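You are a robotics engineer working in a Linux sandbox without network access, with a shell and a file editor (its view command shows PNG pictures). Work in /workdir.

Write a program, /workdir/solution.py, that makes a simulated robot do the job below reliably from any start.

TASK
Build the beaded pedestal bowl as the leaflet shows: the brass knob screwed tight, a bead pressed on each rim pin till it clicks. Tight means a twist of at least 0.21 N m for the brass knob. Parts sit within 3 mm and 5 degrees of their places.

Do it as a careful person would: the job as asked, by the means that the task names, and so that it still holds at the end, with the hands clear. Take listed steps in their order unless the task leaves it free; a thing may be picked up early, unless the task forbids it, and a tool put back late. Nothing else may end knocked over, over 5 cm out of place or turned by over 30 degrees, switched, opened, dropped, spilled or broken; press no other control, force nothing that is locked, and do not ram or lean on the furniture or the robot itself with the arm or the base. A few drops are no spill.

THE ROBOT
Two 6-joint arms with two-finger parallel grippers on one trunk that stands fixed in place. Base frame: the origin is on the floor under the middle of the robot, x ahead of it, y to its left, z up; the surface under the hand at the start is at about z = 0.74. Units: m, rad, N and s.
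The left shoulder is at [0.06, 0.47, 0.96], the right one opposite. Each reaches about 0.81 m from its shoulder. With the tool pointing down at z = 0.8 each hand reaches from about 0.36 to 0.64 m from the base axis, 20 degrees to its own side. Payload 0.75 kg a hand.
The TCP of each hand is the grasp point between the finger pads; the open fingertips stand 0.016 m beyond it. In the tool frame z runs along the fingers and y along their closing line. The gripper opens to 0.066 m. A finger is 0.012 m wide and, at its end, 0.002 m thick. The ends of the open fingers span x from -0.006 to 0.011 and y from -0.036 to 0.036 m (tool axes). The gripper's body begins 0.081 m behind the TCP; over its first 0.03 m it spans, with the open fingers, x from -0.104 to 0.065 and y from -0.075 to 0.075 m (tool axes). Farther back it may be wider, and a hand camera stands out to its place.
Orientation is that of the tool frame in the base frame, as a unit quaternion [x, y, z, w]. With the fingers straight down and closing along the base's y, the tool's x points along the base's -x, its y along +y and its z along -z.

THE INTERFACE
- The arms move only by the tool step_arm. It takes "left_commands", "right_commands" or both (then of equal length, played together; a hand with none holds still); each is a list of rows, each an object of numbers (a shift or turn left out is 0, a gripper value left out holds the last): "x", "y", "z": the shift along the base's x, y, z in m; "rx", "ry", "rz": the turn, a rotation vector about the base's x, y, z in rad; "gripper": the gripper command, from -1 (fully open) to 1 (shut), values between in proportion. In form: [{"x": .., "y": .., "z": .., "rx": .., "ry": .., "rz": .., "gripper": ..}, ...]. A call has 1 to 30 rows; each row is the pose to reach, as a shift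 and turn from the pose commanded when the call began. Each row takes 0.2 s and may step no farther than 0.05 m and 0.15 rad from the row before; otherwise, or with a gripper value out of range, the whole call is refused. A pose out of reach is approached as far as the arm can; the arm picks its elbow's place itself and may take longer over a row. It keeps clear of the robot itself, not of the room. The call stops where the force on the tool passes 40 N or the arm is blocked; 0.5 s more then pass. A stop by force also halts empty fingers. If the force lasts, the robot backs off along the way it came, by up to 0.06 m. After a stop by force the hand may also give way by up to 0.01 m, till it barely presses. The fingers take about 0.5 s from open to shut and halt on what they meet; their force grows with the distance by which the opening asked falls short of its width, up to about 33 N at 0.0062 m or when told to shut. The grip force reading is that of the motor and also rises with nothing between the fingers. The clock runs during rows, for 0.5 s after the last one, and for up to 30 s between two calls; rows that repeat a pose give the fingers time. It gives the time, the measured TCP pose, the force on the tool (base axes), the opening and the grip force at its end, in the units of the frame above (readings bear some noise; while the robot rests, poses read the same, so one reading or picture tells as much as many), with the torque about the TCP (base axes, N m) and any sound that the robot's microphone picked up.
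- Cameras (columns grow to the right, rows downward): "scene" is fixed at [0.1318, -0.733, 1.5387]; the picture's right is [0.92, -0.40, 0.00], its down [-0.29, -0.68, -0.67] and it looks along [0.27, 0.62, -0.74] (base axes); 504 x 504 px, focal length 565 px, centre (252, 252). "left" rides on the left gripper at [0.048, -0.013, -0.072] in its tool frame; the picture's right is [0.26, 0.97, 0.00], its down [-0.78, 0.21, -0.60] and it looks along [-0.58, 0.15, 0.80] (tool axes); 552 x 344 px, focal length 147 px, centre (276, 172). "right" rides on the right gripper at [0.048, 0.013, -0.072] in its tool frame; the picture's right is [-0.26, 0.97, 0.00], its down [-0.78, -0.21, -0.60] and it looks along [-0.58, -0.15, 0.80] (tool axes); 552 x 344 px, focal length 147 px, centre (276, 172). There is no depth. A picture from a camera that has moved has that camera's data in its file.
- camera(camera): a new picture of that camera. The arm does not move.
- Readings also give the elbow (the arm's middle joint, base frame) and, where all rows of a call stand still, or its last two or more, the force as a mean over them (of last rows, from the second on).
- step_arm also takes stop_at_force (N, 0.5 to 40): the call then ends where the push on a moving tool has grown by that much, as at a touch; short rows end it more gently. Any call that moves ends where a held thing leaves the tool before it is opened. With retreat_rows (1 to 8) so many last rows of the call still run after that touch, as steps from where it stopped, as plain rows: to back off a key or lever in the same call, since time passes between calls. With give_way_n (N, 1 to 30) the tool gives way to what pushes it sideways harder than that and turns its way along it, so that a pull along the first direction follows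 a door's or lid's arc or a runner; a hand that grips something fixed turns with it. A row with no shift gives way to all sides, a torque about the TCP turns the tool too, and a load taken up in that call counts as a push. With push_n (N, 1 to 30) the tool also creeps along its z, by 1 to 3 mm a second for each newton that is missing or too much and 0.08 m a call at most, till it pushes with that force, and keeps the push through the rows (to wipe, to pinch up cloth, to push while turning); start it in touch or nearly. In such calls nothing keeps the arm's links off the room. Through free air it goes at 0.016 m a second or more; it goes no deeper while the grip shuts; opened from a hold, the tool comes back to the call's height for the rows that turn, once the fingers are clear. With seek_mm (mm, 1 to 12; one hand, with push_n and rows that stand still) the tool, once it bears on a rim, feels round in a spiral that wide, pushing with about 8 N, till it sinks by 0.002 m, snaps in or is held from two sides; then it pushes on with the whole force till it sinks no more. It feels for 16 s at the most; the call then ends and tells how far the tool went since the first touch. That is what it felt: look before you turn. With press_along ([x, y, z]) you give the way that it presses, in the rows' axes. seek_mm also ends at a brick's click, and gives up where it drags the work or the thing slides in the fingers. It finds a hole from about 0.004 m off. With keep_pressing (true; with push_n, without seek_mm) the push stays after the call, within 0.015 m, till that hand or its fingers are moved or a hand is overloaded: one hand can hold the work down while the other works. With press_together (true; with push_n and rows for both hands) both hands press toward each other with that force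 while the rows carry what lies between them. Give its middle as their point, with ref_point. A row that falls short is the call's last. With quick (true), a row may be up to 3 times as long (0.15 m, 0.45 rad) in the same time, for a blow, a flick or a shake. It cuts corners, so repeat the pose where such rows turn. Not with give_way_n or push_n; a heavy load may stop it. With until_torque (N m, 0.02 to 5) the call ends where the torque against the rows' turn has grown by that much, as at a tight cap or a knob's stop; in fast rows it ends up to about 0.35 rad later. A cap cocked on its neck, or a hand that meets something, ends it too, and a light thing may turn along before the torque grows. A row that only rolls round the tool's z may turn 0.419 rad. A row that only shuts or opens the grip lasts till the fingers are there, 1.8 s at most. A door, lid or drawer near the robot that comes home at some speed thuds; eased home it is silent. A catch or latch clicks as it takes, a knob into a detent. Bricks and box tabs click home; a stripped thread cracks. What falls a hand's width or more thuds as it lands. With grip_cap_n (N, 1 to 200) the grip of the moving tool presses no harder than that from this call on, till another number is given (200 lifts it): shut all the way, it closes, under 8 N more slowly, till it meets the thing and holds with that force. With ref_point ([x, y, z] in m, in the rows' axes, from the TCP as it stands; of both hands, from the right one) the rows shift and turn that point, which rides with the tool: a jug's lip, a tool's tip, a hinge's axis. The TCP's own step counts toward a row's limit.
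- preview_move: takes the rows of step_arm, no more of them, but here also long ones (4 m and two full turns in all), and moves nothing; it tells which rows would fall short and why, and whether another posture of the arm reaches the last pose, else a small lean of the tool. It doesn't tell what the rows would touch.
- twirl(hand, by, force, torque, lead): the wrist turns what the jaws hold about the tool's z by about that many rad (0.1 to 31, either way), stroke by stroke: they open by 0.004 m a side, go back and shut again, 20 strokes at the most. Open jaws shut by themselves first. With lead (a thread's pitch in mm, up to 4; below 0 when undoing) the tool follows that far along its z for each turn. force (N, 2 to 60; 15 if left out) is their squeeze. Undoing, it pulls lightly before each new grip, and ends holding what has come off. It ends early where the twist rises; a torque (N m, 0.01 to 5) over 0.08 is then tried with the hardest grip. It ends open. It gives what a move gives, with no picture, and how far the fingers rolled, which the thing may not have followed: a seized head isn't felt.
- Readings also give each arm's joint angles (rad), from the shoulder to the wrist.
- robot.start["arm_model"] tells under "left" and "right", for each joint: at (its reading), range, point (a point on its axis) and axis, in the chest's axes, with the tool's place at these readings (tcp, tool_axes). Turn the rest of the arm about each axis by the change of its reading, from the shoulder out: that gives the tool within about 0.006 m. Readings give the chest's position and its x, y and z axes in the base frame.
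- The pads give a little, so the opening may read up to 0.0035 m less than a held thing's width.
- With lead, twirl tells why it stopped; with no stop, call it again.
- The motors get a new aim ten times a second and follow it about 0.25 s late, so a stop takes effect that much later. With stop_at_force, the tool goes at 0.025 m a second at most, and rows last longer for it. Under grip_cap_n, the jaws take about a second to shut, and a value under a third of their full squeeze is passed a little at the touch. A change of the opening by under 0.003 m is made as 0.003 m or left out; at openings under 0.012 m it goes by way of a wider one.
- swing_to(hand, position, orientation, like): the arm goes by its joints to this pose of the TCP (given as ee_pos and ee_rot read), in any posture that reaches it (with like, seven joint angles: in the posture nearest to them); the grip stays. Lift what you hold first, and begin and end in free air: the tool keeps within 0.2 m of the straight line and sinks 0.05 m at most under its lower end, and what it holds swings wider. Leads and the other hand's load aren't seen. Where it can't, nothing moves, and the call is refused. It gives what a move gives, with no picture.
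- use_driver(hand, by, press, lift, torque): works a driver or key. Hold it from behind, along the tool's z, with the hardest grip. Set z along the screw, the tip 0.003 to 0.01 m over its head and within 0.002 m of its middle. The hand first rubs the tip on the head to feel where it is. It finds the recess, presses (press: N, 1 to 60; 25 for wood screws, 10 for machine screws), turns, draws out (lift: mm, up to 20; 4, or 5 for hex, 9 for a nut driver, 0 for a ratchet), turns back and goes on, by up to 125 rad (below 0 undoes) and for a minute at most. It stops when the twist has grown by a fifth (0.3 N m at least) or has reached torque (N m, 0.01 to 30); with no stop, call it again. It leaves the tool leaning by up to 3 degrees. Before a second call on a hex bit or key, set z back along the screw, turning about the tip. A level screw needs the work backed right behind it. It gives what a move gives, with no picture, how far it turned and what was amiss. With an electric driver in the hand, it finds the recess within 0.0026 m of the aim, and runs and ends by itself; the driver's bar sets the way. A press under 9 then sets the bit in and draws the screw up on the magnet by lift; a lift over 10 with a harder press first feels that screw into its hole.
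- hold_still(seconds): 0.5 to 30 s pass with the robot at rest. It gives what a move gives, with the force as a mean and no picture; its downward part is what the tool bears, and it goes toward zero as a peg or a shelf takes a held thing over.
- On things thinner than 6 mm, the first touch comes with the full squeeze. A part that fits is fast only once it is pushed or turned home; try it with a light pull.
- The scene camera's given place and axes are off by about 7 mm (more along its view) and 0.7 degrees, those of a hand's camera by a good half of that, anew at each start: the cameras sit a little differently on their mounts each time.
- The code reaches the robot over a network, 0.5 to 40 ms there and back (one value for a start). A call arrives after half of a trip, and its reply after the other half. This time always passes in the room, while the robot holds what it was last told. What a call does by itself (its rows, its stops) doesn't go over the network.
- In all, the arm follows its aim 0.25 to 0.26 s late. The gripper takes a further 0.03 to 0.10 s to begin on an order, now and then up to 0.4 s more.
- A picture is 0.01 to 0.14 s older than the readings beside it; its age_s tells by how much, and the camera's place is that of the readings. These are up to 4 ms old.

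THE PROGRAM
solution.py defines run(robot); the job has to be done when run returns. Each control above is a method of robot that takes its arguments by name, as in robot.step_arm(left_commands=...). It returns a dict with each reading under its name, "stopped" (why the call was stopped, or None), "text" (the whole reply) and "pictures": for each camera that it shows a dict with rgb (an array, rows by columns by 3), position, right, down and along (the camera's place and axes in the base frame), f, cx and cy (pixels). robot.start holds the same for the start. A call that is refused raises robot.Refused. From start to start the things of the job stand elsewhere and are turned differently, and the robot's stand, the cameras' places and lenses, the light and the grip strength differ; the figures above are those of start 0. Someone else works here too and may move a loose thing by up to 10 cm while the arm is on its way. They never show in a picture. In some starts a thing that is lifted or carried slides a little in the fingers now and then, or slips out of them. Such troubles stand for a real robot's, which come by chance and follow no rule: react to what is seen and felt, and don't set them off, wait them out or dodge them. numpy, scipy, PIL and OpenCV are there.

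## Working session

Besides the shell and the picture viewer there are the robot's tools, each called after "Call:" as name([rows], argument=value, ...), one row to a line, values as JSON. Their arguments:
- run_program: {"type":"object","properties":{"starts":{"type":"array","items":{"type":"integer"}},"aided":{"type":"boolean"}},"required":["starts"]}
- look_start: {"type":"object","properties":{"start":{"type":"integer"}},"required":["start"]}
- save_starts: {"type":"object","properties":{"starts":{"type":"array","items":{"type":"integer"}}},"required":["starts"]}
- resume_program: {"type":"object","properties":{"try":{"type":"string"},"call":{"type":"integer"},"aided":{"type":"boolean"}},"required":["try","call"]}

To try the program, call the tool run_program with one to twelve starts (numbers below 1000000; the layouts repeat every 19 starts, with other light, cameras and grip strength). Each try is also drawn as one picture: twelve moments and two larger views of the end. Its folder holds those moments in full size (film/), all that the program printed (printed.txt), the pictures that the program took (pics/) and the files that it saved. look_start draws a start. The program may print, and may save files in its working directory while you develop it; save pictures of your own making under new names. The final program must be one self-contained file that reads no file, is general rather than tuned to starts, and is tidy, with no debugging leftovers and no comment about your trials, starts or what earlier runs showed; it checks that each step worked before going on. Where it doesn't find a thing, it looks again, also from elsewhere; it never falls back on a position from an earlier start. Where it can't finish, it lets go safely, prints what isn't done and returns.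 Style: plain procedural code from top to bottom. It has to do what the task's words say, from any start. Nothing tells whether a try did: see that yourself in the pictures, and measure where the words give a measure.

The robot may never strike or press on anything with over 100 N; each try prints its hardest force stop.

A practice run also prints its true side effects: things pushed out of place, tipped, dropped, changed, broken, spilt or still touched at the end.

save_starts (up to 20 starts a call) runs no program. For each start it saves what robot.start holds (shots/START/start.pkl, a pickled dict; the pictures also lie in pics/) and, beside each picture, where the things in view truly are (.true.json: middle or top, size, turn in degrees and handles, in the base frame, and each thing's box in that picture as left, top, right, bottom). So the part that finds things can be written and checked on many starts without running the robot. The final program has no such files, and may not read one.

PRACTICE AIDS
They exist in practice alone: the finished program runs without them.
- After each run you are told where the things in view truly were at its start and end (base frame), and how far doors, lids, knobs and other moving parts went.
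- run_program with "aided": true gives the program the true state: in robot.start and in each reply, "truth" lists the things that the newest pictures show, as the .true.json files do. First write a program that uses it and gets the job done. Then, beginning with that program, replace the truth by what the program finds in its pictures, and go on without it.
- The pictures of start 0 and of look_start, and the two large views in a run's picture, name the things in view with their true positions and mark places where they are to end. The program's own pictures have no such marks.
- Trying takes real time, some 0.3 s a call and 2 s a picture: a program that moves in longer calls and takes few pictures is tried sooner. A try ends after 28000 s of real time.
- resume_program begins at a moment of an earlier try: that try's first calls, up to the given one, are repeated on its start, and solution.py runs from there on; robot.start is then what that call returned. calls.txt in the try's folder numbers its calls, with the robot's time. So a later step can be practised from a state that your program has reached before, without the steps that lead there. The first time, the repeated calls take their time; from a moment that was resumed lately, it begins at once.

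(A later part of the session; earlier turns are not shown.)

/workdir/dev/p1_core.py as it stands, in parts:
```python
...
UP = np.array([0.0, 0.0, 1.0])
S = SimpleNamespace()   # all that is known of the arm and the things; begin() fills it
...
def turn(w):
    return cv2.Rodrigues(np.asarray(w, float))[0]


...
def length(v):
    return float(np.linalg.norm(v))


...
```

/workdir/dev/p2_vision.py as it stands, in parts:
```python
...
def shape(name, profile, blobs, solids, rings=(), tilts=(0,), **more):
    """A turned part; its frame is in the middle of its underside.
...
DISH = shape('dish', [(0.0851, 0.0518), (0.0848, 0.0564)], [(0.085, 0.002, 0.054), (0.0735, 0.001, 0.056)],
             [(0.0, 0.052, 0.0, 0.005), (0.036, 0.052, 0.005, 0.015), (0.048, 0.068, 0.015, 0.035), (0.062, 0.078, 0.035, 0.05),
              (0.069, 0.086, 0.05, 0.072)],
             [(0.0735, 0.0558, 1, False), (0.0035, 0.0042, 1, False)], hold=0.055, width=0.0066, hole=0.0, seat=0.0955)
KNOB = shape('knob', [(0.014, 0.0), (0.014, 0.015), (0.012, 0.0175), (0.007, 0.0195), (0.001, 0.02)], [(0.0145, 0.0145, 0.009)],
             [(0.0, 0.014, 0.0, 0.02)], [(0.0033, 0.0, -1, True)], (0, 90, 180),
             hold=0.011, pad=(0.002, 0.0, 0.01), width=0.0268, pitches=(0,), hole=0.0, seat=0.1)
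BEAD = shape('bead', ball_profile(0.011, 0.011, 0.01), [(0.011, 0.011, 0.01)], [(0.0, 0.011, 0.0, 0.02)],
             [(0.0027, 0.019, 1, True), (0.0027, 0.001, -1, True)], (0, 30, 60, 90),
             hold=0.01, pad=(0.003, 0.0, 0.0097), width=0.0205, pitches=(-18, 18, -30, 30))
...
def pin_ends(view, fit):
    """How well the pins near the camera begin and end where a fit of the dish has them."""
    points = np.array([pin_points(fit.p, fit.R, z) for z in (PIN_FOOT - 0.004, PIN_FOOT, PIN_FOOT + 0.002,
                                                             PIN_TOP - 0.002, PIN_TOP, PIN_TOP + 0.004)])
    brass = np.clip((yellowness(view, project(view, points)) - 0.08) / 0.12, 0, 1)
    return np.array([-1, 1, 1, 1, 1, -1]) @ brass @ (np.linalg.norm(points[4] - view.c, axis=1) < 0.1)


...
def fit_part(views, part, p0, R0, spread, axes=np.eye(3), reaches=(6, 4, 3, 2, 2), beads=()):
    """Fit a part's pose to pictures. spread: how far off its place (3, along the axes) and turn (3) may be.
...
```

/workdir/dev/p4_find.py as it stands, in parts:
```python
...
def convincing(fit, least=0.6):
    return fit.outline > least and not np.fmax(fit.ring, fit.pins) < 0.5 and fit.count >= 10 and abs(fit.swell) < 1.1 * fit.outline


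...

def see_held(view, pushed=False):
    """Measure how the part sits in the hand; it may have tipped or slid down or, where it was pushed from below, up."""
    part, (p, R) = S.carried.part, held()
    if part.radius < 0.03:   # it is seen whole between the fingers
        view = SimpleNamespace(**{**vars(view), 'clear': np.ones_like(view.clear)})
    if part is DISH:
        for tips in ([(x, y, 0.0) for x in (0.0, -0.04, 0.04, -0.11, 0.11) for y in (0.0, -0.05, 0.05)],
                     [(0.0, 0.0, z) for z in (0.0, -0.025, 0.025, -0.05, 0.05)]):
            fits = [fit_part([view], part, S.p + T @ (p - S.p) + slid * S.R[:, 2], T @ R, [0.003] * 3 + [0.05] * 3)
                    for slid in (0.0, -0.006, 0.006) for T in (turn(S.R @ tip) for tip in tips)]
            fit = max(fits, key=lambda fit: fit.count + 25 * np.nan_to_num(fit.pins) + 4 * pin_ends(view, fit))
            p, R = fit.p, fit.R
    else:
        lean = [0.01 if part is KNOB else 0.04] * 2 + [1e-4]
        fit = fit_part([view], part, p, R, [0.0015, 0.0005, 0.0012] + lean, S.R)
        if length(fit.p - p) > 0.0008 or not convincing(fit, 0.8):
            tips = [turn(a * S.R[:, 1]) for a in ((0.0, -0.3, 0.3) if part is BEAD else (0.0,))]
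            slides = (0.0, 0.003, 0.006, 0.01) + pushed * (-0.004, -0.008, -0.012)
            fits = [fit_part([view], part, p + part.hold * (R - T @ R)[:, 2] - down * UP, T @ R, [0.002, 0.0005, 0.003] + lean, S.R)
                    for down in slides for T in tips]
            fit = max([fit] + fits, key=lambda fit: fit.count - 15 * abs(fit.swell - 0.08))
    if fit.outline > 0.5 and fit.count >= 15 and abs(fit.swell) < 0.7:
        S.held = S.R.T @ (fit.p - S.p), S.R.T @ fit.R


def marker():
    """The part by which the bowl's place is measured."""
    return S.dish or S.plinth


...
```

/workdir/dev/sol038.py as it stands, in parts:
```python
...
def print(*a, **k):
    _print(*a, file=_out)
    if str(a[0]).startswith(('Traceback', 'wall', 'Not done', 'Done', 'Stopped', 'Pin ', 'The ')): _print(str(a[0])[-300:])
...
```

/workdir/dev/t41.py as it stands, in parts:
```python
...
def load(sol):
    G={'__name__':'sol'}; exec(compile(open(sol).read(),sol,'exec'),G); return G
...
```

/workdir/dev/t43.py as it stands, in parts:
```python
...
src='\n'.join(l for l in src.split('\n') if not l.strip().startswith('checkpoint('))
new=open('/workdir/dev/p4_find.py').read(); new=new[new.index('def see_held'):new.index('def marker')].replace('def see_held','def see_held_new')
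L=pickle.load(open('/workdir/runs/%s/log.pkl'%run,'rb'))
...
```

```bash
cd /workdir && cat > dev/t45.py <<'E'
import sys,pickle,numpy as np,cv2
from PIL import Image
sys.path.insert(0,'dev')
from t41 import load
G=load('dev/final044.txt')
def tile(r,held=None,text=''):
    v=r['view']; k=3
    im=cv2.resize(v.rgb,None,fx=k,fy=k,interpolation=cv2.INTER_CUBIC)
    held=held or r['after']; p,R=r['p']+r['R']@held[0],r['R']@held[1]
    pts,_,kind=G['outline'](v,G['BEAD'],p,R)
    for uv,kk in zip(G['project'](v,pts),kind): cv2.circle(im,tuple((uv*k).round().astype(int).tolist()),1,(255,0,0) if kk else (0,255,255),-1)
    im=im[110:370,130:390].copy()
    cv2.putText(im,'%s %d %s'%(r['run'][-3:],r['i'],text),(3,14),0,0.5,(255,255,0),1)
    return im
def sheet(tiles,out,cols=8):
    tiles=tiles+[np.zeros_like(tiles[0])]*(-len(tiles)%cols)
    Image.fromarray(np.vstack([np.hstack(tiles[i:i+cols]) for i in range(0,len(tiles),cols)])).save(out)
if __name__=='__main__':
    rec=pickle.load(open('dev/bd/%s.pkl'%sys.argv[1],'rb'))
    sheet([tile(r,text='P' if r['pushed'] else '') for r in rec[int(sys.argv[2]):int(sys.argv[3])]],'/tmp/t45.png')
E
python dev/t45.py 045_start403 3 43
```

```text
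(no output)
```

View /tmp/t45.png

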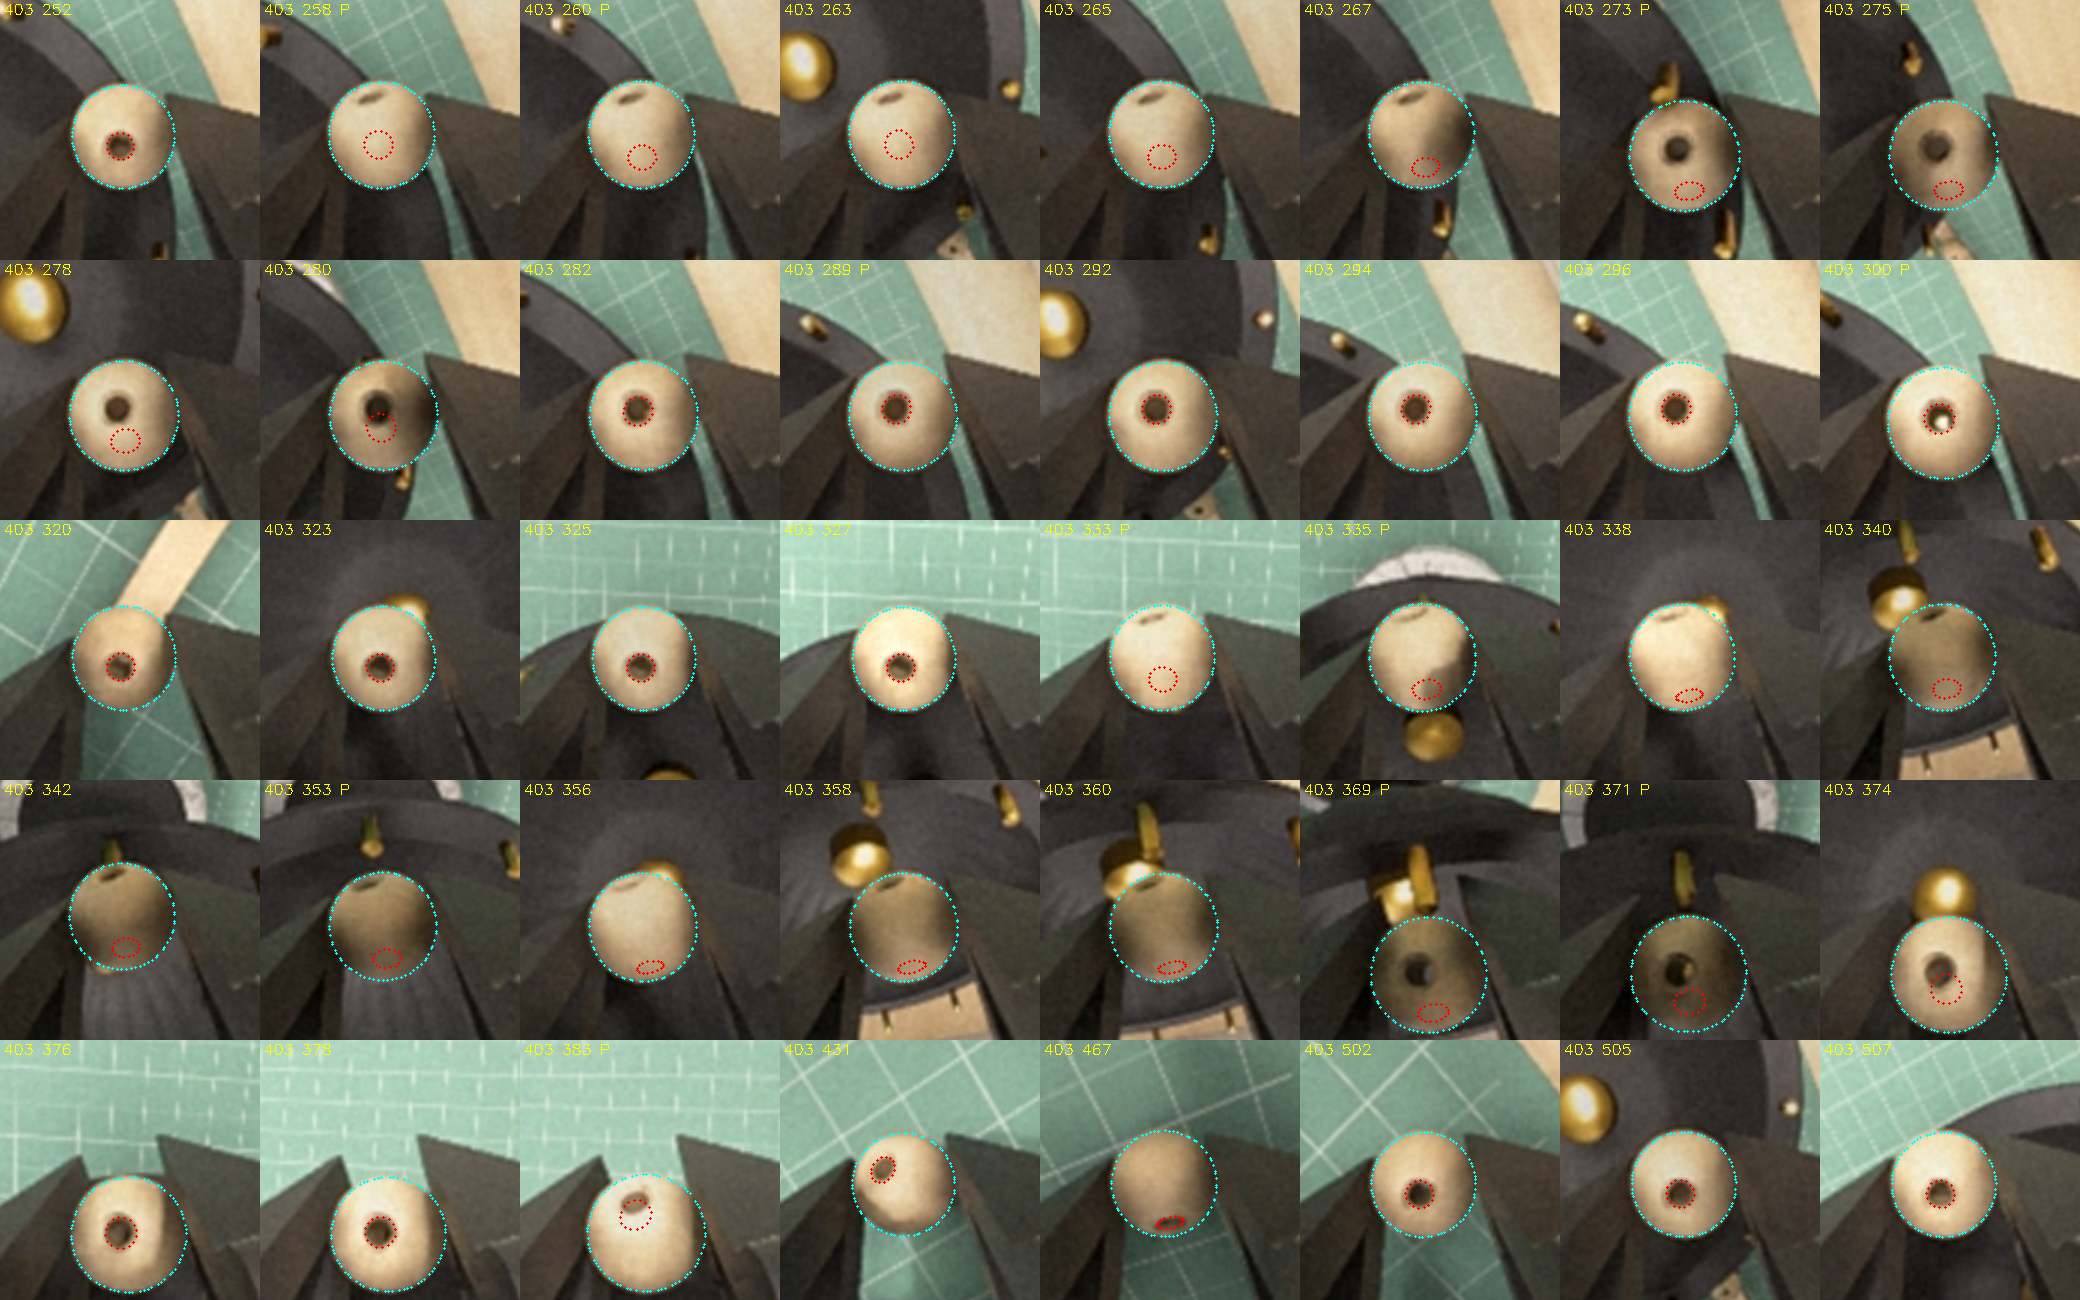

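```bash
cd /workdir && cat /tmp/a.txt /tmp/b.txt | grep _start; python - <<'E'
f='dev/p4_find.py'; s=open(f).read()
a=s.index('def see_held'); b=s.index('def marker')
new='''def fit_held_dish(view, p, R):
    """The dish hangs by its wall; it may have tipped about the grip or slid along the fingers."""
    for tips in ([(x, y, 0.0) for x in (0.0, -0.04, 0.04, -0.11, 0.11) for y in (0.0, -0.05, 0.05)],
                 [(0.0, 0.0, z) for z in (0.0, -0.025, 0.025, -0.05, 0.05)]):
        fits = [fit_part([view], DISH, S.p + T @ (p - S.p) + slid * S.R[:, 2], T @ R, [0.003] * 3 + [0.05] * 3)
                for slid in (0.0, -0.006, 0.006) for T in (turn(S.R @ tip) for tip in tips)]
        fit = max(fits, key=lambda fit: fit.count + 25 * np.nan_to_num(fit.pins) + 4 * pin_ends(view, fit))
        p, R = fit.p, fit.R
    return fit


def fit_held_part(view, part, p, R, pushed):
    """Any other part may have slid down or, where it was pushed from below, up; a bead also spins between the pads."""
    def likeness(fit):
        return fit.count - 15 * abs(fit.swell - 0.08)

    lean = [0.01 if part is KNOB else 0.04] * 2 + [1e-4]
    spread = [0.002, 0.0005, 0.003] + lean
    fit = fit_part([view], part, p, R, [0.0015, 0.0005, 0.0012] + lean, S.R)
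    if length(fit.p - p) > 0.0008 or not convincing(fit, 0.8):
        slides = (0.0, 0.003, 0.006, 0.01) + pushed * (-0.004, -0.008, -0.012)
        fit = max([fit] + [fit_part([view], part, p - down * UP, R, spread, S.R) for down in slides], key=likeness)
    if part is BEAD and not fit.ring > 0.8:
        middle = fit.p + part.hold * fit.R[:, 2]
        spun = [turn(S.R @ (x, y, 0.0)) @ R for x in (0.0, -0.3, 0.3) for y in np.arange(-7, 8) * 0.2]
        fits = [fit_part([view], part, middle - part.hold * axes[:, 2], axes, spread, S.R) for axes in spun]
        fit = max([other for other in [fit] + fits if other.ring > 0.6], key=likeness, default=fit)
    return fit


def see_held(view, pushed=False):
    """Measure how the part sits in the hand. False where it, or a bead's hole, cannot be made out."""
    part = S.carried.part
    if part.radius < 0.03:   # it is seen whole between the fingers
        view = SimpleNamespace(**{**vars(view), 'clear': np.ones_like(view.clear)})
    fit = fit_held_dish(view, *held()) if part is DISH else fit_held_part(view, part, *held(), pushed)
    seen = fit.outline > 0.5 and fit.count >= 15 and abs(fit.swell) < 0.7
    if seen:
        S.held = S.R.T @ (fit.p - S.p), S.R.T @ fit.R
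    return seen and (part is not BEAD or fit.ring > 0.6)


'''
open(f,'w').write(s[:a]+new+s[b:])
E
cat > dev/t46.py <<'E'
"""chain the new see_held over recorded bead looks"""
import sys,pickle,time,numpy as np
sys.path.insert(0,'dev')
from types import SimpleNamespace
from t45 import tile,sheet
src=''.join(open('dev/'+f).read() for f in ('p1_core.py','p2_vision.py','p3_plan.py','p4_find.py'))
G={'__name__':'sol'}; exec(compile(src,'sol','exec'),G); S=G['S']; S.carried=SimpleNamespace(part=G['BEAD'])
np.set_printoptions(suppress=True,linewidth=200,precision=1)
tiles=[]
for run in sys.argv[1:]:
    rec=pickle.load(open('dev/bd/%s.pkl'%run,'rb')); t0=time.time(); unseen=0; diff=0
    for r in rec:
        if r['caller']=='grip': S.held=r['before']
        S.p,S.R=r['p'],r['R']; v=SimpleNamespace(**vars(r['view'])); v.image=v.rgb.astype(np.float32); v.clear=np.ones(v.rgb.shape[:2],np.float32)
        ok=G['see_held'](v,pushed=r['pushed'] or r['caller']=='thread_on')
        d=np.linalg.norm(S.held[0]-r['after'][0])*1000; unseen+=not ok; diff+=d>0.7
        if not ok or d>0.7:
            tiles.append(tile(r,S.held,('ok' if ok else 'UNSEEN')+' %.0f'%d+(' P' if r['pushed'] or r['caller']=='thread_on' else '')))
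    print(run,len(rec),'unseen',unseen,'differ',diff,'%.0f s'%(time.time()-t0))
for k in range(0,len(tiles),56): sheet(tiles[k:k+56],'/tmp/t46_%d.png'%(k//56))
print(len(tiles))
E
ls dev/bd; python dev/t46.py 045_start403 043_start304 043_start205
```

```text
045_start400 129 1539 1540
045_start403 135 1101 1102
045_start402 167 1502 1503
045_start405 165 1350 1351
045_start407 151 1244 1245
045_start400.pkl
045_start402.pkl
045_start403.pkl
045_start405.pkl
045_start407.pkl
045_start403 135 unseen 18 differ 62 42 sTraceback (most recent call last):
  File "/workdir/dev/t46.py", line 11, in <module>
    rec=pickle.load(open('dev/bd/%s.pkl'%run,'rb')); t0=time.time(); unseen=0; diff=0
                    ~~~~^^^^^^^^^^^^^^^^^^^^^^^^^^
FileNotFoundError: [Errno 2] No such file or directory: 'dev/bd/043_start304.pkl'
```

View /tmp/t46_0.png

```text
The path /tmp/t46_0.png does not exist. Please provide a valid path.
```

```bash
cd /workdir && ls -la dev/ dev/bd dev/bak044 | head -120 && cmp solution.py dev/final044.txt && echo same && wc -l dev/p*.py && ps aux | grep python | head
```

```text
dev/:
total 554516
drwxr-xr-x 10 agent agent      4096 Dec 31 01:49 .
drwxr-xr-x  8 agent agent      4096 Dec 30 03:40 ..
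-rw-r--r--  1 agent agent  58352690 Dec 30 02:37 003_start2.pkl
-rw-r--r--  1 agent agent  58361220 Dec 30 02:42 003_start2c.pkl
-rw-r--r--  1 agent agent  58352690 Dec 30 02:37 003_start6.pkl
-rw-r--r--  1 agent agent  58361220 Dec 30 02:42 003_start6c.pkl
-rw-r--r--  1 agent agent       126 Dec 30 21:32 a.txt
-rw-r--r--  1 agent agent      1046 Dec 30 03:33 a10.py
-rw-r--r--  1 agent agent      1269 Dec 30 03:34 a11.py
-rw-r--r--  1 agent agent       613 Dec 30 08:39 a12.py
-rw-r--r--  1 agent agent      1713 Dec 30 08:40 a13.py
-rw-r--r--  1 agent agent      2201 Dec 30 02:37 a2.py
-rw-r--r--  1 agent agent      2030 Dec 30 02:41 a3.py
-rw-r--r--  1 agent agent      2346 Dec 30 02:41 a4.py
-rw-r--r--  1 agent agent      2266 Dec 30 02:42 a5.py
-rw-r--r--  1 agent agent      1510 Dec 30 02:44 a6.py
-rw-r--r--  1 agent agent      1511 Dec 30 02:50 a7.py
-rw-r--r--  1 agent agent      2836 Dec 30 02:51 a8.py
-rw-r--r--  1 agent agent       599 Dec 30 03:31 a9.py
-rw-r--r--  1 agent agent      3973 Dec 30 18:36 ap.txt
-rw-r--r--  1 agent agent        61 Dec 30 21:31 b.txt
drwxr-xr-x  2 agent agent      4096 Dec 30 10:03 bak031
drwxr-xr-x  2 agent agent      4096 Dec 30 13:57 bak038
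drwxr-xr-x  2 agent agent      4096 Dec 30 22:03 bak041
drwxr-xr-x  2 agent agent      4096 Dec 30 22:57 bak042
drwxr-xr-x  2 agent agent      4096 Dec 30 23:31 bak043
drwxr-xr-x  2 agent agent      4096 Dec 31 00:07 bak044
-rw-r--r--  1 agent agent      1647 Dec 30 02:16 base.py
drwxr-xr-x  2 agent agent      4096 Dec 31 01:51 bd
-rw-r--r--  1 agent agent     70658 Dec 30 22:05 before_wrap.txt
-rwxr-xr-x  1 agent agent       254 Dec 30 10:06 build.sh
-rw-r--r--  1 agent agent      1132 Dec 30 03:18 common.py
-rw-r--r--  1 agent agent  39695281 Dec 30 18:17 d32.pkl
drwxr-xr-x  2 agent agent      4096 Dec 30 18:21 dd
-rw-r--r--  1 agent agent      1132 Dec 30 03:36 e10.py
-rw-r--r--  1 agent agent       456 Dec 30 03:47 e11.py
-rw-r--r--  1 agent agent       810 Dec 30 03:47 e12.py
-rw-r--r--  1 agent agent       231 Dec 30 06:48 e13.py
-rw-r--r--  1 agent agent       912 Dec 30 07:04 e14.py
-rw-r--r--  1 agent agent      1843 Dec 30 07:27 e15.py
-rw-r--r--  1 agent agent      1070 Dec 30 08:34 e16.py
-rw-r--r--  1 agent agent      1997 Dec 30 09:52 e17.py
-rw-r--r--  1 agent agent      1054 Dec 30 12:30 e18.py
-rw-r--r--  1 agent agent      2339 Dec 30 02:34 e2.py
-rw-r--r--  1 agent agent      2888 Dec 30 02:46 e3.py
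-rw-r--r--  1 agent agent      3955 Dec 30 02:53 e4.py
-rw-r--r--  1 agent agent      1662 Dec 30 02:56 e5.py
-rw-r--r--  1 agent agent      1174 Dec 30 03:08 e6.py
-rw-r--r--  1 agent agent      1128 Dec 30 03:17 e7.py
-rw-r--r--  1 agent agent      4853 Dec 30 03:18 e8.py
-rw-r--r--  1 agent agent       997 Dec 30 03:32 e9.py
-rwxr-xr-x  1 agent agent       167 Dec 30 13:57 final.sh
-rw-r--r--  1 agent agent     71237 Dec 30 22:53 final042.txt
-rw-r--r--  1 agent agent     71588 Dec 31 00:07 final044.txt
-rw-r--r--  1 agent agent      5211 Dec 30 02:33 g.py
-rw-r--r--  1 agent agent      2548 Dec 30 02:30 grid0.py
-rw-r--r--  1 agent agent      1856 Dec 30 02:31 grid1.py
-rw-r--r--  1 agent agent       567 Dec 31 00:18 inj_miss.py
-rw-r--r--  1 agent agent      1999 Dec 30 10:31 inject.py
-rw-r--r--  1 agent agent      1021 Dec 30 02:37 k.py
-rw-r--r--  1 agent agent      1421 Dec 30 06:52 lag.py
-rw-r--r--  1 agent agent       780 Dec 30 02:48 lv.py
-rw-r--r--  1 agent agent     13442 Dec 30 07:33 old_p4.txt
-rw-r--r--  1 agent agent     21729 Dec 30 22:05 p1_core.py
-rw-r--r--  1 agent agent     15672 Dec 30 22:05 p2_vision.py
-rw-r--r--  1 agent agent      9613 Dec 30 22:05 p3_plan.py
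-rw-r--r--  1 agent agent     12310 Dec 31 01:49 p4_find.py
-rw-r--r--  1 agent agent     11540 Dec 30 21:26 p4_prev.txt
-rw-r--r--  1 agent agent     13222 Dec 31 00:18 p5_job.py
-rw-r--r--  1 agent agent       503 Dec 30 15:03 plan.txt
-rw-r--r--  1 agent agent 144976021 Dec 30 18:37 pool0.pkl
-rw-r--r--  1 agent agent 126853948 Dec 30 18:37 pool1.pkl
-rw-r--r--  1 agent agent       682 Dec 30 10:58 probe.py
-rw-r--r--  1 agent agent   3849119 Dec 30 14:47 reach.pkl
-rw-r--r--  1 agent agent      1318 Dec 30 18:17 replay.py
-rw-r--r--  1 agent agent      2250 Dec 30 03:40 rp.py
-rw-r--r--  1 agent agent       549 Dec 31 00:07 sheet.py
-rw-r--r--  1 agent agent     74699 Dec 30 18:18 sol038.py
-rw-r--r--  1 agent agent     77760 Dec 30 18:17 sol040.py
-rw-r--r--  1 agent agent      1392 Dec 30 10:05 sum.py
-rw-r--r--  1 agent agent      1202 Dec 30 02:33 t1.py
-rw-r--r--  1 agent agent       734 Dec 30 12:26 t10.py
-rw-r--r--  1 agent agent       575 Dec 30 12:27 t11.py
-rw-r--r--  1 agent agent       977 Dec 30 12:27 t12.py
-rw-r--r--  1 agent agent      1131 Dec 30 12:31 t13.py
-rw-r--r--  1 agent agent      1346 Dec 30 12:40 t14.py
-rw-r--r--  1 agent agent       627 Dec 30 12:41 t15.py
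-rw-r--r--  1 agent agent       982 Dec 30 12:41 t16.py
-rw-r--r--  1 agent agent       969 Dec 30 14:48 t17.py
-rw-r--r--  1 agent agent       837 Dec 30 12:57 t18.py
-rw-r--r--  1 agent agent       454 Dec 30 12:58 t19.py
-rw-r--r--  1 agent agent       746 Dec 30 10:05 t2.py
-rw-r--r--  1 agent agent       449 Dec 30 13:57 t20.py
-rw-r--r--  1 agent agent      1642 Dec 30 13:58 t21.py
-rw-r--r--  1 agent agent      1211 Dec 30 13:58 t22.py
-rw-r--r--  1 agent agent      1281 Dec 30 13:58 t23.py
-rw-r--r--  1 agent agent       740 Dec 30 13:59 t24.py
-rw-r--r--  1 agent agent       756 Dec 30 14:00 t25.py
-rw-r--r--  1 agent agent       631 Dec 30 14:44 t26.py
-rw-r--r--  1 agent agent       906 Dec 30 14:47 t27.py
-rw-r--r--  1 agent agent      1393 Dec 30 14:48 t28.py
-rw-r--r--  1 agent agent       355 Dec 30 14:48 t29.py
-rw-r--r--  1 agent agent       701 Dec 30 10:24 t3.py
-rw-r--r--  1 agent agent  18042419 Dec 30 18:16 t30.pkl
-rw-r--r--  1 agent agent      1479 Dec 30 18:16 t30.py
-rw-r--r--  1 agent agent       979 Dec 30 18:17 t31.py
-rw-r--r--  1 agent agent      1142 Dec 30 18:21 t32.py
-rw-r--r--  1 agent agent       792 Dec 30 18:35 t33.py
-rw-r--r--  1 agent agent      1556 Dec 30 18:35 t34.py
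-rw-r--r--  1 agent agent       685 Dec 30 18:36 t35.py
-rw-r--r--  1 agent agent      1263 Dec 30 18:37 t36.py
-rw-r--r--  1 agent agent       828 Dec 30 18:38 t37.py
-rw-r--r--  1 agent agent       809 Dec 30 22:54 t38.py
-rw-r--r--  1 agent agent      1560 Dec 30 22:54 t39.py
-rw-r--r--  1 agent agent       666 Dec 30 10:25 t4.py
-rw-r--r--  1 agent agent      1303 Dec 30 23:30 t40.py
-rw-r--r--  1 agent agent      1575 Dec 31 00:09 t41.py
-rw-r--r--  1 agent agent      2371 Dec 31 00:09 t42.py
same
  500 dev/p1_core.py
  282 dev/p2_vision.py
  191 dev/p3_plan.py
  249 dev/p4_find.py
  349 dev/p5_job.py
   12 dev/probe.py
 1583 total
agent    13537  0.0  0.0   4320  2656 ?        S    01:53   0:00 grep python
```

```bash
cd /workdir && cat dev/p5_job.py
```

```text
# ---------------------------------------------------------------- handling

STROKE, THREAD = 2.4, 0.001                     # the wrist's roll to either side, the thread's pitch
SNUG, TIGHT, AMPLE = 0.14, 0.275, 0.31          # torques: that ends a stroke, that will do, that ends the tightening
KNOB_PROUD, BEAD_PROUD = 0.005, 0.007           # a loose knob stands so far over its seat, a loose bead's top over its pin
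FINGER_END, DISH_WALL = np.array([0.003, 0.0, 0.016]), 0.598
PIN_ORDER = (0, 3, 6, 9, 1, 2, 4, 5, 7, 8, 10, 11)


def grip(item, R):
    """Pick a thing up; it is looked at again just before the jaws shut. False where it is not there or not caught."""
    part = item.part
    travel(grip_pose(item, R) - 0.04 * R[:, 2], R, opening_for(part))
    if not confirm(item, look(learn=True)):
        return False
    move((grip_pose(item, R), R), step=0.012)
    if not confirm(item, look()):
        return False
    settle(grip_pose(item, R), within=0.0007)
    set_jaws(0.0)
    if abs(S.width - part.width) > 0.003:
        set_jaws(opening_for(part))
        return False
    p, axes = S.R.T @ (item.p - S.p), S.R.T @ item.R
    if part is DISH:   # its wall settles along the fingers
        slant = least_turn(axes[:, 2], -UP)
        tip = turn(slant * (1 - DISH_WALL / length(slant)))
        p, axes = tip @ p, tip @ axes
    else:              # the jaws centre it
        p[1] = -part.hold * axes[1, 2]
    S.carried, S.held = item, (p, axes)
    move((S.p + (1.6 if part is DISH else 1.0) * LIFT * UP, R), step=0.012)
    see_held(look())
    return True


def let_go():
    item, S.carried = S.carried, None
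    item.p, item.R = held()
    set_jaws(opening_for(item.part))


def set_aside():
    """Put the load down on a free spot. How it comes to lie has to be seen afresh."""
    item, pose = S.carried, plan_rest()
    if pose is None:
        raise Trouble('there is no free spot for the ' + item.part.name)
    travel(pose[0] + LIFT * UP, pose[1])
    look()
    move((pose[0] + 0.006 * UP, pose[1]), step=0.006)
    move((pose[0] - 0.001 * UP, pose[1]), step=0.002, free=False)
    let_go()
    forget(item)


def fetch(part):
    """Pick up a part of this kind. One that has tumbled or lies in a tight place is first moved to a free spot."""
    for _ in range(16):
        item = find(part)
        R = plan_grip(item, working_grips(item), 0.002)
        ready = R is not None
        R = R if ready else plan_grip(item, turning_grips(item), -0.005)
        if R is None:
            raise Trouble('there is no way to grip the ' + part.name)
        if not grip(item, R):
            forget(item)
        elif ready:
            return item
        else:
            set_aside()
    raise Trouble('the %s could not be picked up' % part.name)


def fell_into_place(item, seat):
    """After a slip: is the part on its rod or pin?"""
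    if length((item.p - seat)[:2]) > 0.02:
        return False
    item.p, item.R, item.placed = seat, turn(yaw_of(item.R) * UP), True
    return any(confirm(item, view) for view in views_round(centre(item), 0.04 + item.part.radius))


def bring(part, put_on, seat):
    """Fetch a part and put it on; seat() gives its place. After a miss or a slip, begin with it anew."""
    for _ in range(4):
        try:
            item = fetch(part)
            if put_on(item):
                break
            set_aside()
        except Dropped:
            item, S.carried = S.carried, None
            item.p, item.R = held()
            print('The %s slipped out of the fingers.' % part.name)
            note(S.robot.hold_still(seconds=3))
            if fell_into_place(item, seat()):
                break
            forget(item)
    else:
        raise Trouble('the %s would not go on' % part.name)
    item.p, item.R, item.placed = seat(), turn(yaw_of(item.R) * UP), True
    return item


def thread_on(tip, height, depth):
    """From just above, lower the held part's hole (at that height of its axis) over a tip. True where it is seen to be on."""
    hole = S.held[0] + height * S.held[1][:, 2]
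    settle(tip, hole, 0.0004, slack=1.0)
    for _ in range(2):
        sink(fine_step(hole, tip - depth * UP)[1])
        if (S.p + S.R @ hole)[2] < tip[2] - 0.55 * depth:
            see_held(look(), pushed=True)
            p, R = held()
            off = p + height * R[:, 2] - tip
            return length(off[:2]) < 0.004 and off[2] < -0.35 * depth
    return False


def lower_onto(tip, R, height, depth):
    """Bring the held part's hole down over the rod or a pin; tip() gives its end. After a miss, try round about."""
    for attempt in range(6):
        aside = 0.0012 * (attempt > 1) * np.array([np.cos(2.4 * attempt), np.sin(2.4 * attempt), 0.0])
        check_stack(R)
        travel(*tool_for(tip() + 0.018 * UP, R))
        see_held(look())
        move(tool_for(tip() + 0.005 * UP, R, height), step=0.005)
        view = look()
        see_held(view)
        if S.dish:
            see_stack(view)
        if thread_on(tip() + aside, height, depth):
            return True
        move(tool_for(tip() + 0.018 * UP, R, height), free=False)
        see_held(look(), pushed=True)
    return False


def on_axis(z):
    return at_height(S.plinth.p, z)


def slide_down_rod(item):
    """Slide the held part down the rod, turned as the plinth is, and let go once it is seen on its seat."""
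    part = item.part
    R = tool_for(S.p, turn(-wrap(12 * yaw_of(held()[1])) / 12 * UP) @ S.R)[1]
    if not lower_onto(lambda: on_axis(ROD_TOP), R, part.hole, 0.007):
        return False
    inward = -0.0013 * turn(heading(S.p) * UP)[:, 0]   # friction on the rod bends the arm outward, which would wedge the part
    p, R = tool_for(on_axis(part.seat) + inward, R)
    move((S.p + inward - 0.002 * UP, S.R), (p + 0.006 * UP, R), step=0.005, free=False)
    move((p - 0.002 * UP, R), step=0.002, free=False)
    see_held(look())
    if held()[0][2] > part.seat + 0.008:
        move((p + (ROD_TOP - part.seat + 0.01) * UP, R), step=0.008, free=False)
        return False
    let_go()
    return True


def stack(part):
    item = bring(part, slide_down_rod, lambda: on_axis(part.seat))
    if part is DISH:
        S.dish = item


def bearing_down(turns):
    """Aims that turn the gripped knob about the rod and bear down on it, so that the plinth stays put."""
    yaw, q, lead, aims = lean_and_yaw(S.R)[1], S.q, lead_for(-7 * UP), []
    for by in turns:
        R = attitude(yaw - by)
        q = joints_for(true_tool, at_height(S.plinth.p - R @ KNOB.pad, S.p[2]), R, q)
        aims.append(q + S.sag + lead)
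    return aims


def stroke():
    """Turn the knob as far as the wrist goes. True where it came snug on the way."""
    by = STROKE - S.q[5]
    aims = bearing_down(np.linspace(0.0, by, int(by / 0.12) + 2))
    play(aims[:1])
    play(aims[1:], until_torque=SNUG)
    return 'torque' in (S.reply['stopped'] or '')


def tighten(felt):
    """Turn on in small steps, each felt at rest. Gives the torque that the knob has borne twice so far."""
    play(bearing_down([0.0]))
    for _ in range(14):
        play([S.aim + [0.0, 0.0, 0.0, 0.0, 0.0, 0.04]])
        felt.append(S.reply['right_wrist_torque'][2])
        if sorted(felt)[-2] > AMPLE:
            break
    return np.mean(sorted(felt)[-2:])


def grip_knob_anew(item, R):
    """Let go, turn the wrist back and grip again, clear of the dish's floor."""
    target = grip_pose(item, R) + 0.001 * UP
    for _ in range(6):
        set_jaws(opening_for(KNOB))
        play([joints_for(true_tool, S.p + 0.006 * UP, S.R, S.q) + S.sag])
        play([np.r_[S.aim[:5], -STROKE]])
        settle(target, slack=0.001)
        if S.p[2] > target[2] - 0.002:
            set_jaws(0.0)
        if abs(S.width - KNOB.width) < 0.003:
            return
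    raise Trouble('the knob is not between the fingers')


def screw_down():
    """Run the knob down its thread in strokes, then tighten it till it withstands the twist."""
    R = attitude(heading(S.plinth.p) + STROKE)
    item = bring(KNOB, lambda _: lower_onto(lambda: on_axis(ROD_TOP), R, 0.0, 0.007), lambda: on_axis(KNOB.seat + KNOB_PROUD))
    if not S.carried:
        travel(grip_pose(item, R) + 0.01 * UP, R, opening_for(KNOB))
        look(learn=True)
        grip_knob_anew(item, R)
    S.carried, felt, torques = None, [0.0], []
    for _ in range(16):
        start, snug = S.q[5], stroke()
        item.p = on_axis(max(item.p[2] - THREAD * (S.q[5] - start) / (2 * np.pi), KNOB.seat))
        grip_knob_anew(item, R)
        if snug:
            torques.append(tighten(felt))
            if torques[-1] > (TIGHT if len(torques) < 4 else 0.24):
                set_jaws(opening_for(KNOB))
                return
    set_jaws(opening_for(KNOB))
    raise Trouble('the knob did not come tight')


def pin_at(k, z=PIN_TOP):
    return pin_points(S.dish.p, S.dish.R, z)[k]


def plan_pin(k):
    """The best attitude for setting the held bead on a pin."""
    best, least, upright = None, np.inf, tool_for(pin_at(k), S.R)[1]
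    for a in np.arange(24) * np.pi / 12:
        R = turn(a * UP) @ upright
        p = pin_at(k, PIN_FOOT) - R @ S.held[0]
        room = clearance([(p, R), (p + 0.015 * UP, R)], opening_for(BEAD), [S.carried, S.dish])
        cost = max(strain(p, R), strain(p + 0.045 * UP, R)) + 100 * max(0.008 - room, 0.0) + 0.1 * abs(wrap(a))
        if cost < least:
            best, least = R, cost
    return best


def set_on_pin(k):
    on = lower_onto(lambda: pin_at(k), plan_pin(k), 0.0, 0.011)
    if on:
        let_go()
    return on


def plan_press(top):
    """The attitude for pressing on a bead: the fingers' ends level, the camera on the side of the dish."""
    choices = [(attitude(heading(top) - hand * np.pi / 2, 0.0, hand * lean), lean)
               for hand in (1, -1) for lean in (0.0, 0.12, 0.25, 0.35)]
    return min(choices, key=lambda c: strain(top + 0.035 * UP - c[0] @ FINGER_END, c[0])
               + 1.5 * c[1] + c[0][:, 0] @ (top - S.dish.p))[0]


def press_bead(k):
    """Press on the bead with the shut fingers, harder and harder till it clicks. A lean inward keeps the bowl from tipping."""
    R, clicks = plan_press(pin_at(k) + BEAD_PROUD * UP), S.clicks
    travel(pin_at(k) + (BEAD_PROUD + 0.012) * UP - R @ FINGER_END, R, 0.0)
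    see_stack(look(learn=True))
    top, inward = pin_at(k) + BEAD_PROUD * UP, at_height(S.dish.p - pin_at(k), 0.0) / PIN_RING
    settle(top, FINGER_END, 0.0008, slack=1.0)
    sink(fine_step(FINGER_END, top - 0.002 * UP)[1])
    for force in range(5, 38, 4):
        end = S.p + S.R @ FINGER_END
        if S.clicks > clicks or S.reply['right_force'][2] > 34 or S.reply['stopped'] or end[2] < top[2] - 0.0055:
            break
        q = joints_for(true_tool, at_height(top, end[2]) - S.R @ FINGER_END, S.R, S.q)
        play([q + S.sag + lead_for(force * (0.1 * inward - UP))] * 2)
    move((S.p + 0.02 * UP, S.R), free=False)


def fit_bead(k):
    """Set a bead on a pin and press it till it clicks. Without a click it may be missing or, after a fall, upside down."""
    clicks = S.clicks
    for _ in range(4):
        if k not in S.beads:
            S.beads[k] = bring(BEAD, lambda _: set_on_pin(k), lambda: pin_at(k, BEAD_SEAT))
        if S.clicks == clicks:
            press_bead(k)
        if S.clicks > clicks:
            return
        if not any(confirm(S.beads[k], view) for view in views_round(centre(S.beads[k]), 0.05)):
            forget(S.beads.pop(k))
        elif S.beads[k].strayed:
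            other_way_up(S.beads.pop(k))
    raise Trouble('the bead did not click')


def withdraw():
    """Put down what the hand holds and take it clear of the work."""
    mishaps = suppress(Dropped, Trouble, S.robot.Refused)
    if S.carried:
        with mishaps:
            set_aside()
    if S.carried:
        let_go()
    with mishaps:
        travel(np.array([-0.05, -0.2, 0.25]), attitude(0.0), OPENING)


def fit_beads(undone):
    """Fill the pins, every third one first; a pin that gave trouble is tried once more at the end."""
    for k in 2 * PIN_ORDER:
        name = 'bead %d' % (k + 1)
        if name in undone:
            try:
                fit_bead(k)
                undone.remove(name)
            except Trouble as trouble:
                print('Pin %d: %s.' % (k + 1, trouble))
                withdraw()
            checkpoint('bead%d' % k)


def run(robot):
    undone = ['foot', 'collar', 'dish', 'knob'] + ['bead %d' % (k + 1) for k in range(12)]
    begin(robot)
    try:
        park_left_arm()
        find_mat()
        take_stock(survey())
        for part in (PLINTH, DISH, FOOT):   # the tall parts must be known before the hand goes down among them
            find(part)
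        S.plinth = find(PLINTH)
        S.plinth.placed = True
        checkpoint('stock')
        for part in (FOOT, COLLAR, DISH):
            stack(part)
            undone.remove(part.name)
        checkpoint('dish')
        screw_down()
        undone.remove('knob')
        checkpoint('knob')
        fit_beads(undone)
    except (Trouble, robot.Refused) as trouble:
        print('Stopped: %s.' % trouble)
    withdraw()
    print('Not done: ' + ', '.join(undone) if undone else 'Done.')
```

```bash
cd /workdir && diff dev/bak044/p4_find.py dev/p4_find.py; diff dev/bak044/p5_job.py dev/p5_job.py; cat dev/t46.py; cat dev/t44.py
```

```text
140,142c140,172
< def see_held(view):
<     """Measure how the part sits in the hand; it may have slid or tipped."""
<     part, (p, R) = S.carried.part, held()
---
> def fit_held_dish(view, p, R):
>     """The dish hangs by its wall; it may have tipped about the grip or slid along the fingers."""
>     for tips in ([(x, y, 0.0) for x in (0.0, -0.04, 0.04, -0.11, 0.11) for y in (0.0, -0.05, 0.05)],
>                  [(0.0, 0.0, z) for z in (0.0, -0.025, 0.025, -0.05, 0.05)]):
>         fits = [fit_part([view], DISH, S.p + T @ (p - S.p) + slid * S.R[:, 2], T @ R, [0.003] * 3 + [0.05] * 3)
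>                 for slid in (0.0, -0.006, 0.006) for T in (turn(S.R @ tip) for tip in tips)]
>         fit = max(fits, key=lambda fit: fit.count + 25 * np.nan_to_num(fit.pins) + 4 * pin_ends(view, fit))
>         p, R = fit.p, fit.R
>     return fit
> 
> 
> def fit_held_part(view, part, p, R, pushed):
>     """Any other part may have slid down or, where it was pushed from below, up; a bead also spins between the pads."""
>     def likeness(fit):
>         return fit.count - 15 * abs(fit.swell - 0.08)
> 
>     lean = [0.01 if part is KNOB else 0.04] * 2 + [1e-4]
>     spread = [0.002, 0.0005, 0.003] + lean
>     fit = fit_part([view], part, p, R, [0.0015, 0.0005, 0.0012] + lean, S.R)
>     if length(fit.p - p) > 0.0008 or not convincing(fit, 0.8):
>         slides = (0.0, 0.003, 0.006, 0.01) + pushed * (-0.004, -0.008, -0.012)
>         fit = max([fit] + [fit_part([view], part, p - down * UP, R, spread, S.R) for down in slides], key=likeness)
>     if part is BEAD and not fit.ring > 0.8:
>         middle = fit.p + part.hold * fit.R[:, 2]
>         spun = [turn(S.R @ (x, y, 0.0)) @ R for x in (0.0, -0.3, 0.3) for y in np.arange(-7, 8) * 0.2]
>         fits = [fit_part([view], part, middle - part.hold * axes[:, 2], axes, spread, S.R) for axes in spun]
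>         fit = max([other for other in [fit] + fits if other.ring > 0.6], key=likeness, default=fit)
>     return fit
> 
> 
> def see_held(view, pushed=False):
>     """Measure how the part sits in the hand. False where it, or a bead's hole, cannot be made out."""
>     part = S.carried.part
145,160c175,177
<     if part is DISH:
<         for tips in ([(x, y, 0.0) for x in (0.0, -0.04, 0.04, -0.11, 0.11) for y in (0.0, -0.05, 0.05)],
<                      [(0.0, 0.0, z) for z in (0.0, -0.025, 0.025, -0.05, 0.05)]):
<             fits = [fit_part([view], part, S.p + T @ (p - S.p) + slid * S.R[:, 2], T @ R, [0.003] * 3 + [0.05] * 3)
<                     for slid in (0.0, -0.006, 0.006) for T in (turn(S.R @ tip) for tip in tips)]
<             fit = max(fits, key=lambda fit: fit.count + 25 * np.nan_to_num(fit.pins) + 4 * pin_ends(view, fit))
<             p, R = fit.p, fit.R
<     else:
<         lean = [0.01 if part is KNOB else 0.04] * 2 + [1e-4]
<         fit = fit_part([view], part, p, R, [0.0015, 0.0005, 0.0012] + lean, S.R)
<         if length(fit.p - p) > 0.0008 or not convincing(fit, 0.8):
<             tips = [turn(a * S.R[:, 1]) for a in ((0.0, -0.3, 0.3) if part is BEAD else (0.0,))]
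<             fits = [fit_part([view], part, p + part.hold * (R - T @ R)[:, 2] - down * UP, T @ R, [0.002, 0.0005, 0.003] + lean, S.R)
<                     for down in (0.0, 0.003, 0.006, 0.01) for T in tips]
<             fit = max([fit] + fits, key=lambda fit: fit.count - 15 * abs(fit.swell - 0.08))
<     if fit.outline > 0.5 and fit.count >= 15 and abs(fit.swell) < 0.7:
---
>     fit = fit_held_dish(view, *held()) if part is DISH else fit_held_part(view, part, *held(), pushed)
>     seen = fit.outline > 0.5 and fit.count >= 15 and abs(fit.swell) < 0.7
>     if seen:
161a179
>     return seen and (part is not BEAD or fit.ring > 0.6)
113c113
<             see_held(look())
---
>             see_held(look(), pushed=True)
134a135
>         see_held(look(), pushed=True)
"""chain the new see_held over recorded bead looks"""
import sys,pickle,time,numpy as np
sys.path.insert(0,'dev')
from types import SimpleNamespace
from t45 import tile,sheet
src=''.join(open('dev/'+f).read() for f in ('p1_core.py','p2_vision.py','p3_plan.py','p4_find.py'))
G={'__name__':'sol'}; exec(compile(src,'sol','exec'),G); S=G['S']; S.carried=SimpleNamespace(part=G['BEAD'])
np.set_printoptions(suppress=True,linewidth=200,precision=1)
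tiles=[]
for run in sys.argv[1:]:
    rec=pickle.load(open('dev/bd/%s.pkl'%run,'rb')); t0=time.time(); unseen=0; diff=0
    for r in rec:
        if r['caller']=='grip': S.held=r['before']
        S.p,S.R=r['p'],r['R']; v=SimpleNamespace(**vars(r['view'])); v.image=v.rgb.astype(np.float32); v.clear=np.ones(v.rgb.shape[:2],np.float32)
        ok=G['see_held'](v,pushed=r['pushed'] or r['caller']=='thread_on')
        d=np.linalg.norm(S.held[0]-r['after'][0])*1000; unseen+=not ok; diff+=d>0.7
        if not ok or d>0.7:
            tiles.append(tile(r,S.held,('ok' if ok else 'UNSEEN')+' %.0f'%d+(' P' if r['pushed'] or r['caller']=='thread_on' else '')))
    print(run,len(rec),'unseen',unseen,'differ',diff,'%.0f s'%(time.time()-t0))
for k in range(0,len(tiles),56): sheet(tiles[k:k+56],'/tmp/t46_%d.png'%(k//56))
print(len(tiles))
"""replay a run with its own build; collect the see_held inputs for beads (cropped)"""
import sys,os,pickle,numpy as np
from types import SimpleNamespace
run=sys.argv[1]; src=open('/workdir/runs/%s/solution.py'%run).read()
L=pickle.load(open('/workdir/runs/%s/log.pkl'%run,'rb'))
d='/tmp/rp_'+run; os.makedirs(d,exist_ok=True); os.chdir(d)
class End(BaseException): pass
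class Fake:
    class Refused(Exception): pass
    start=L[0]['reply']; i=0
    def __getattr__(s,name):
        def f(**kw):
            s.i+=1
            if s.i>=len(L) or L[s.i]['call']!=name: print('end at',s.i,name); raise End
            if 'refused' in L[s.i]: raise Fake.Refused(L[s.i]['refused'])
            return L[s.i]['reply']
        return f
G={'__name__':'sol'}; exec(compile(src,'sol','exec'),G); S=G['S']; F=Fake(); rec=[]
old=G['see_held']; ids={}
def see(view,*a,**k):
    before=S.held; old(view,*a,**k)
    if S.carried.part.name=='bead':
        v=SimpleNamespace(rgb=view.rgb[70:230,190:360].copy(),f=view.f,cx=view.cx-190,cy=view.cy-70,c=view.c,R=view.R,tool=view.tool,width=view.width)
        rec.append(dict(run=run,i=F.i,view=v,before=before,after=S.held,p=S.p,R=S.R,pushed=bool(k.get('pushed')),caller=sys._getframe(1).f_code.co_name))
G['see_held']=see
G['_pickle']=SimpleNamespace(dump=lambda *a:None)
try: G['run'](F)
except End: pass
pickle.dump(rec,open('/workdir/dev/bd/%s.pkl'%run,'wb')); print(run,len(rec),F.i,len(L))
```

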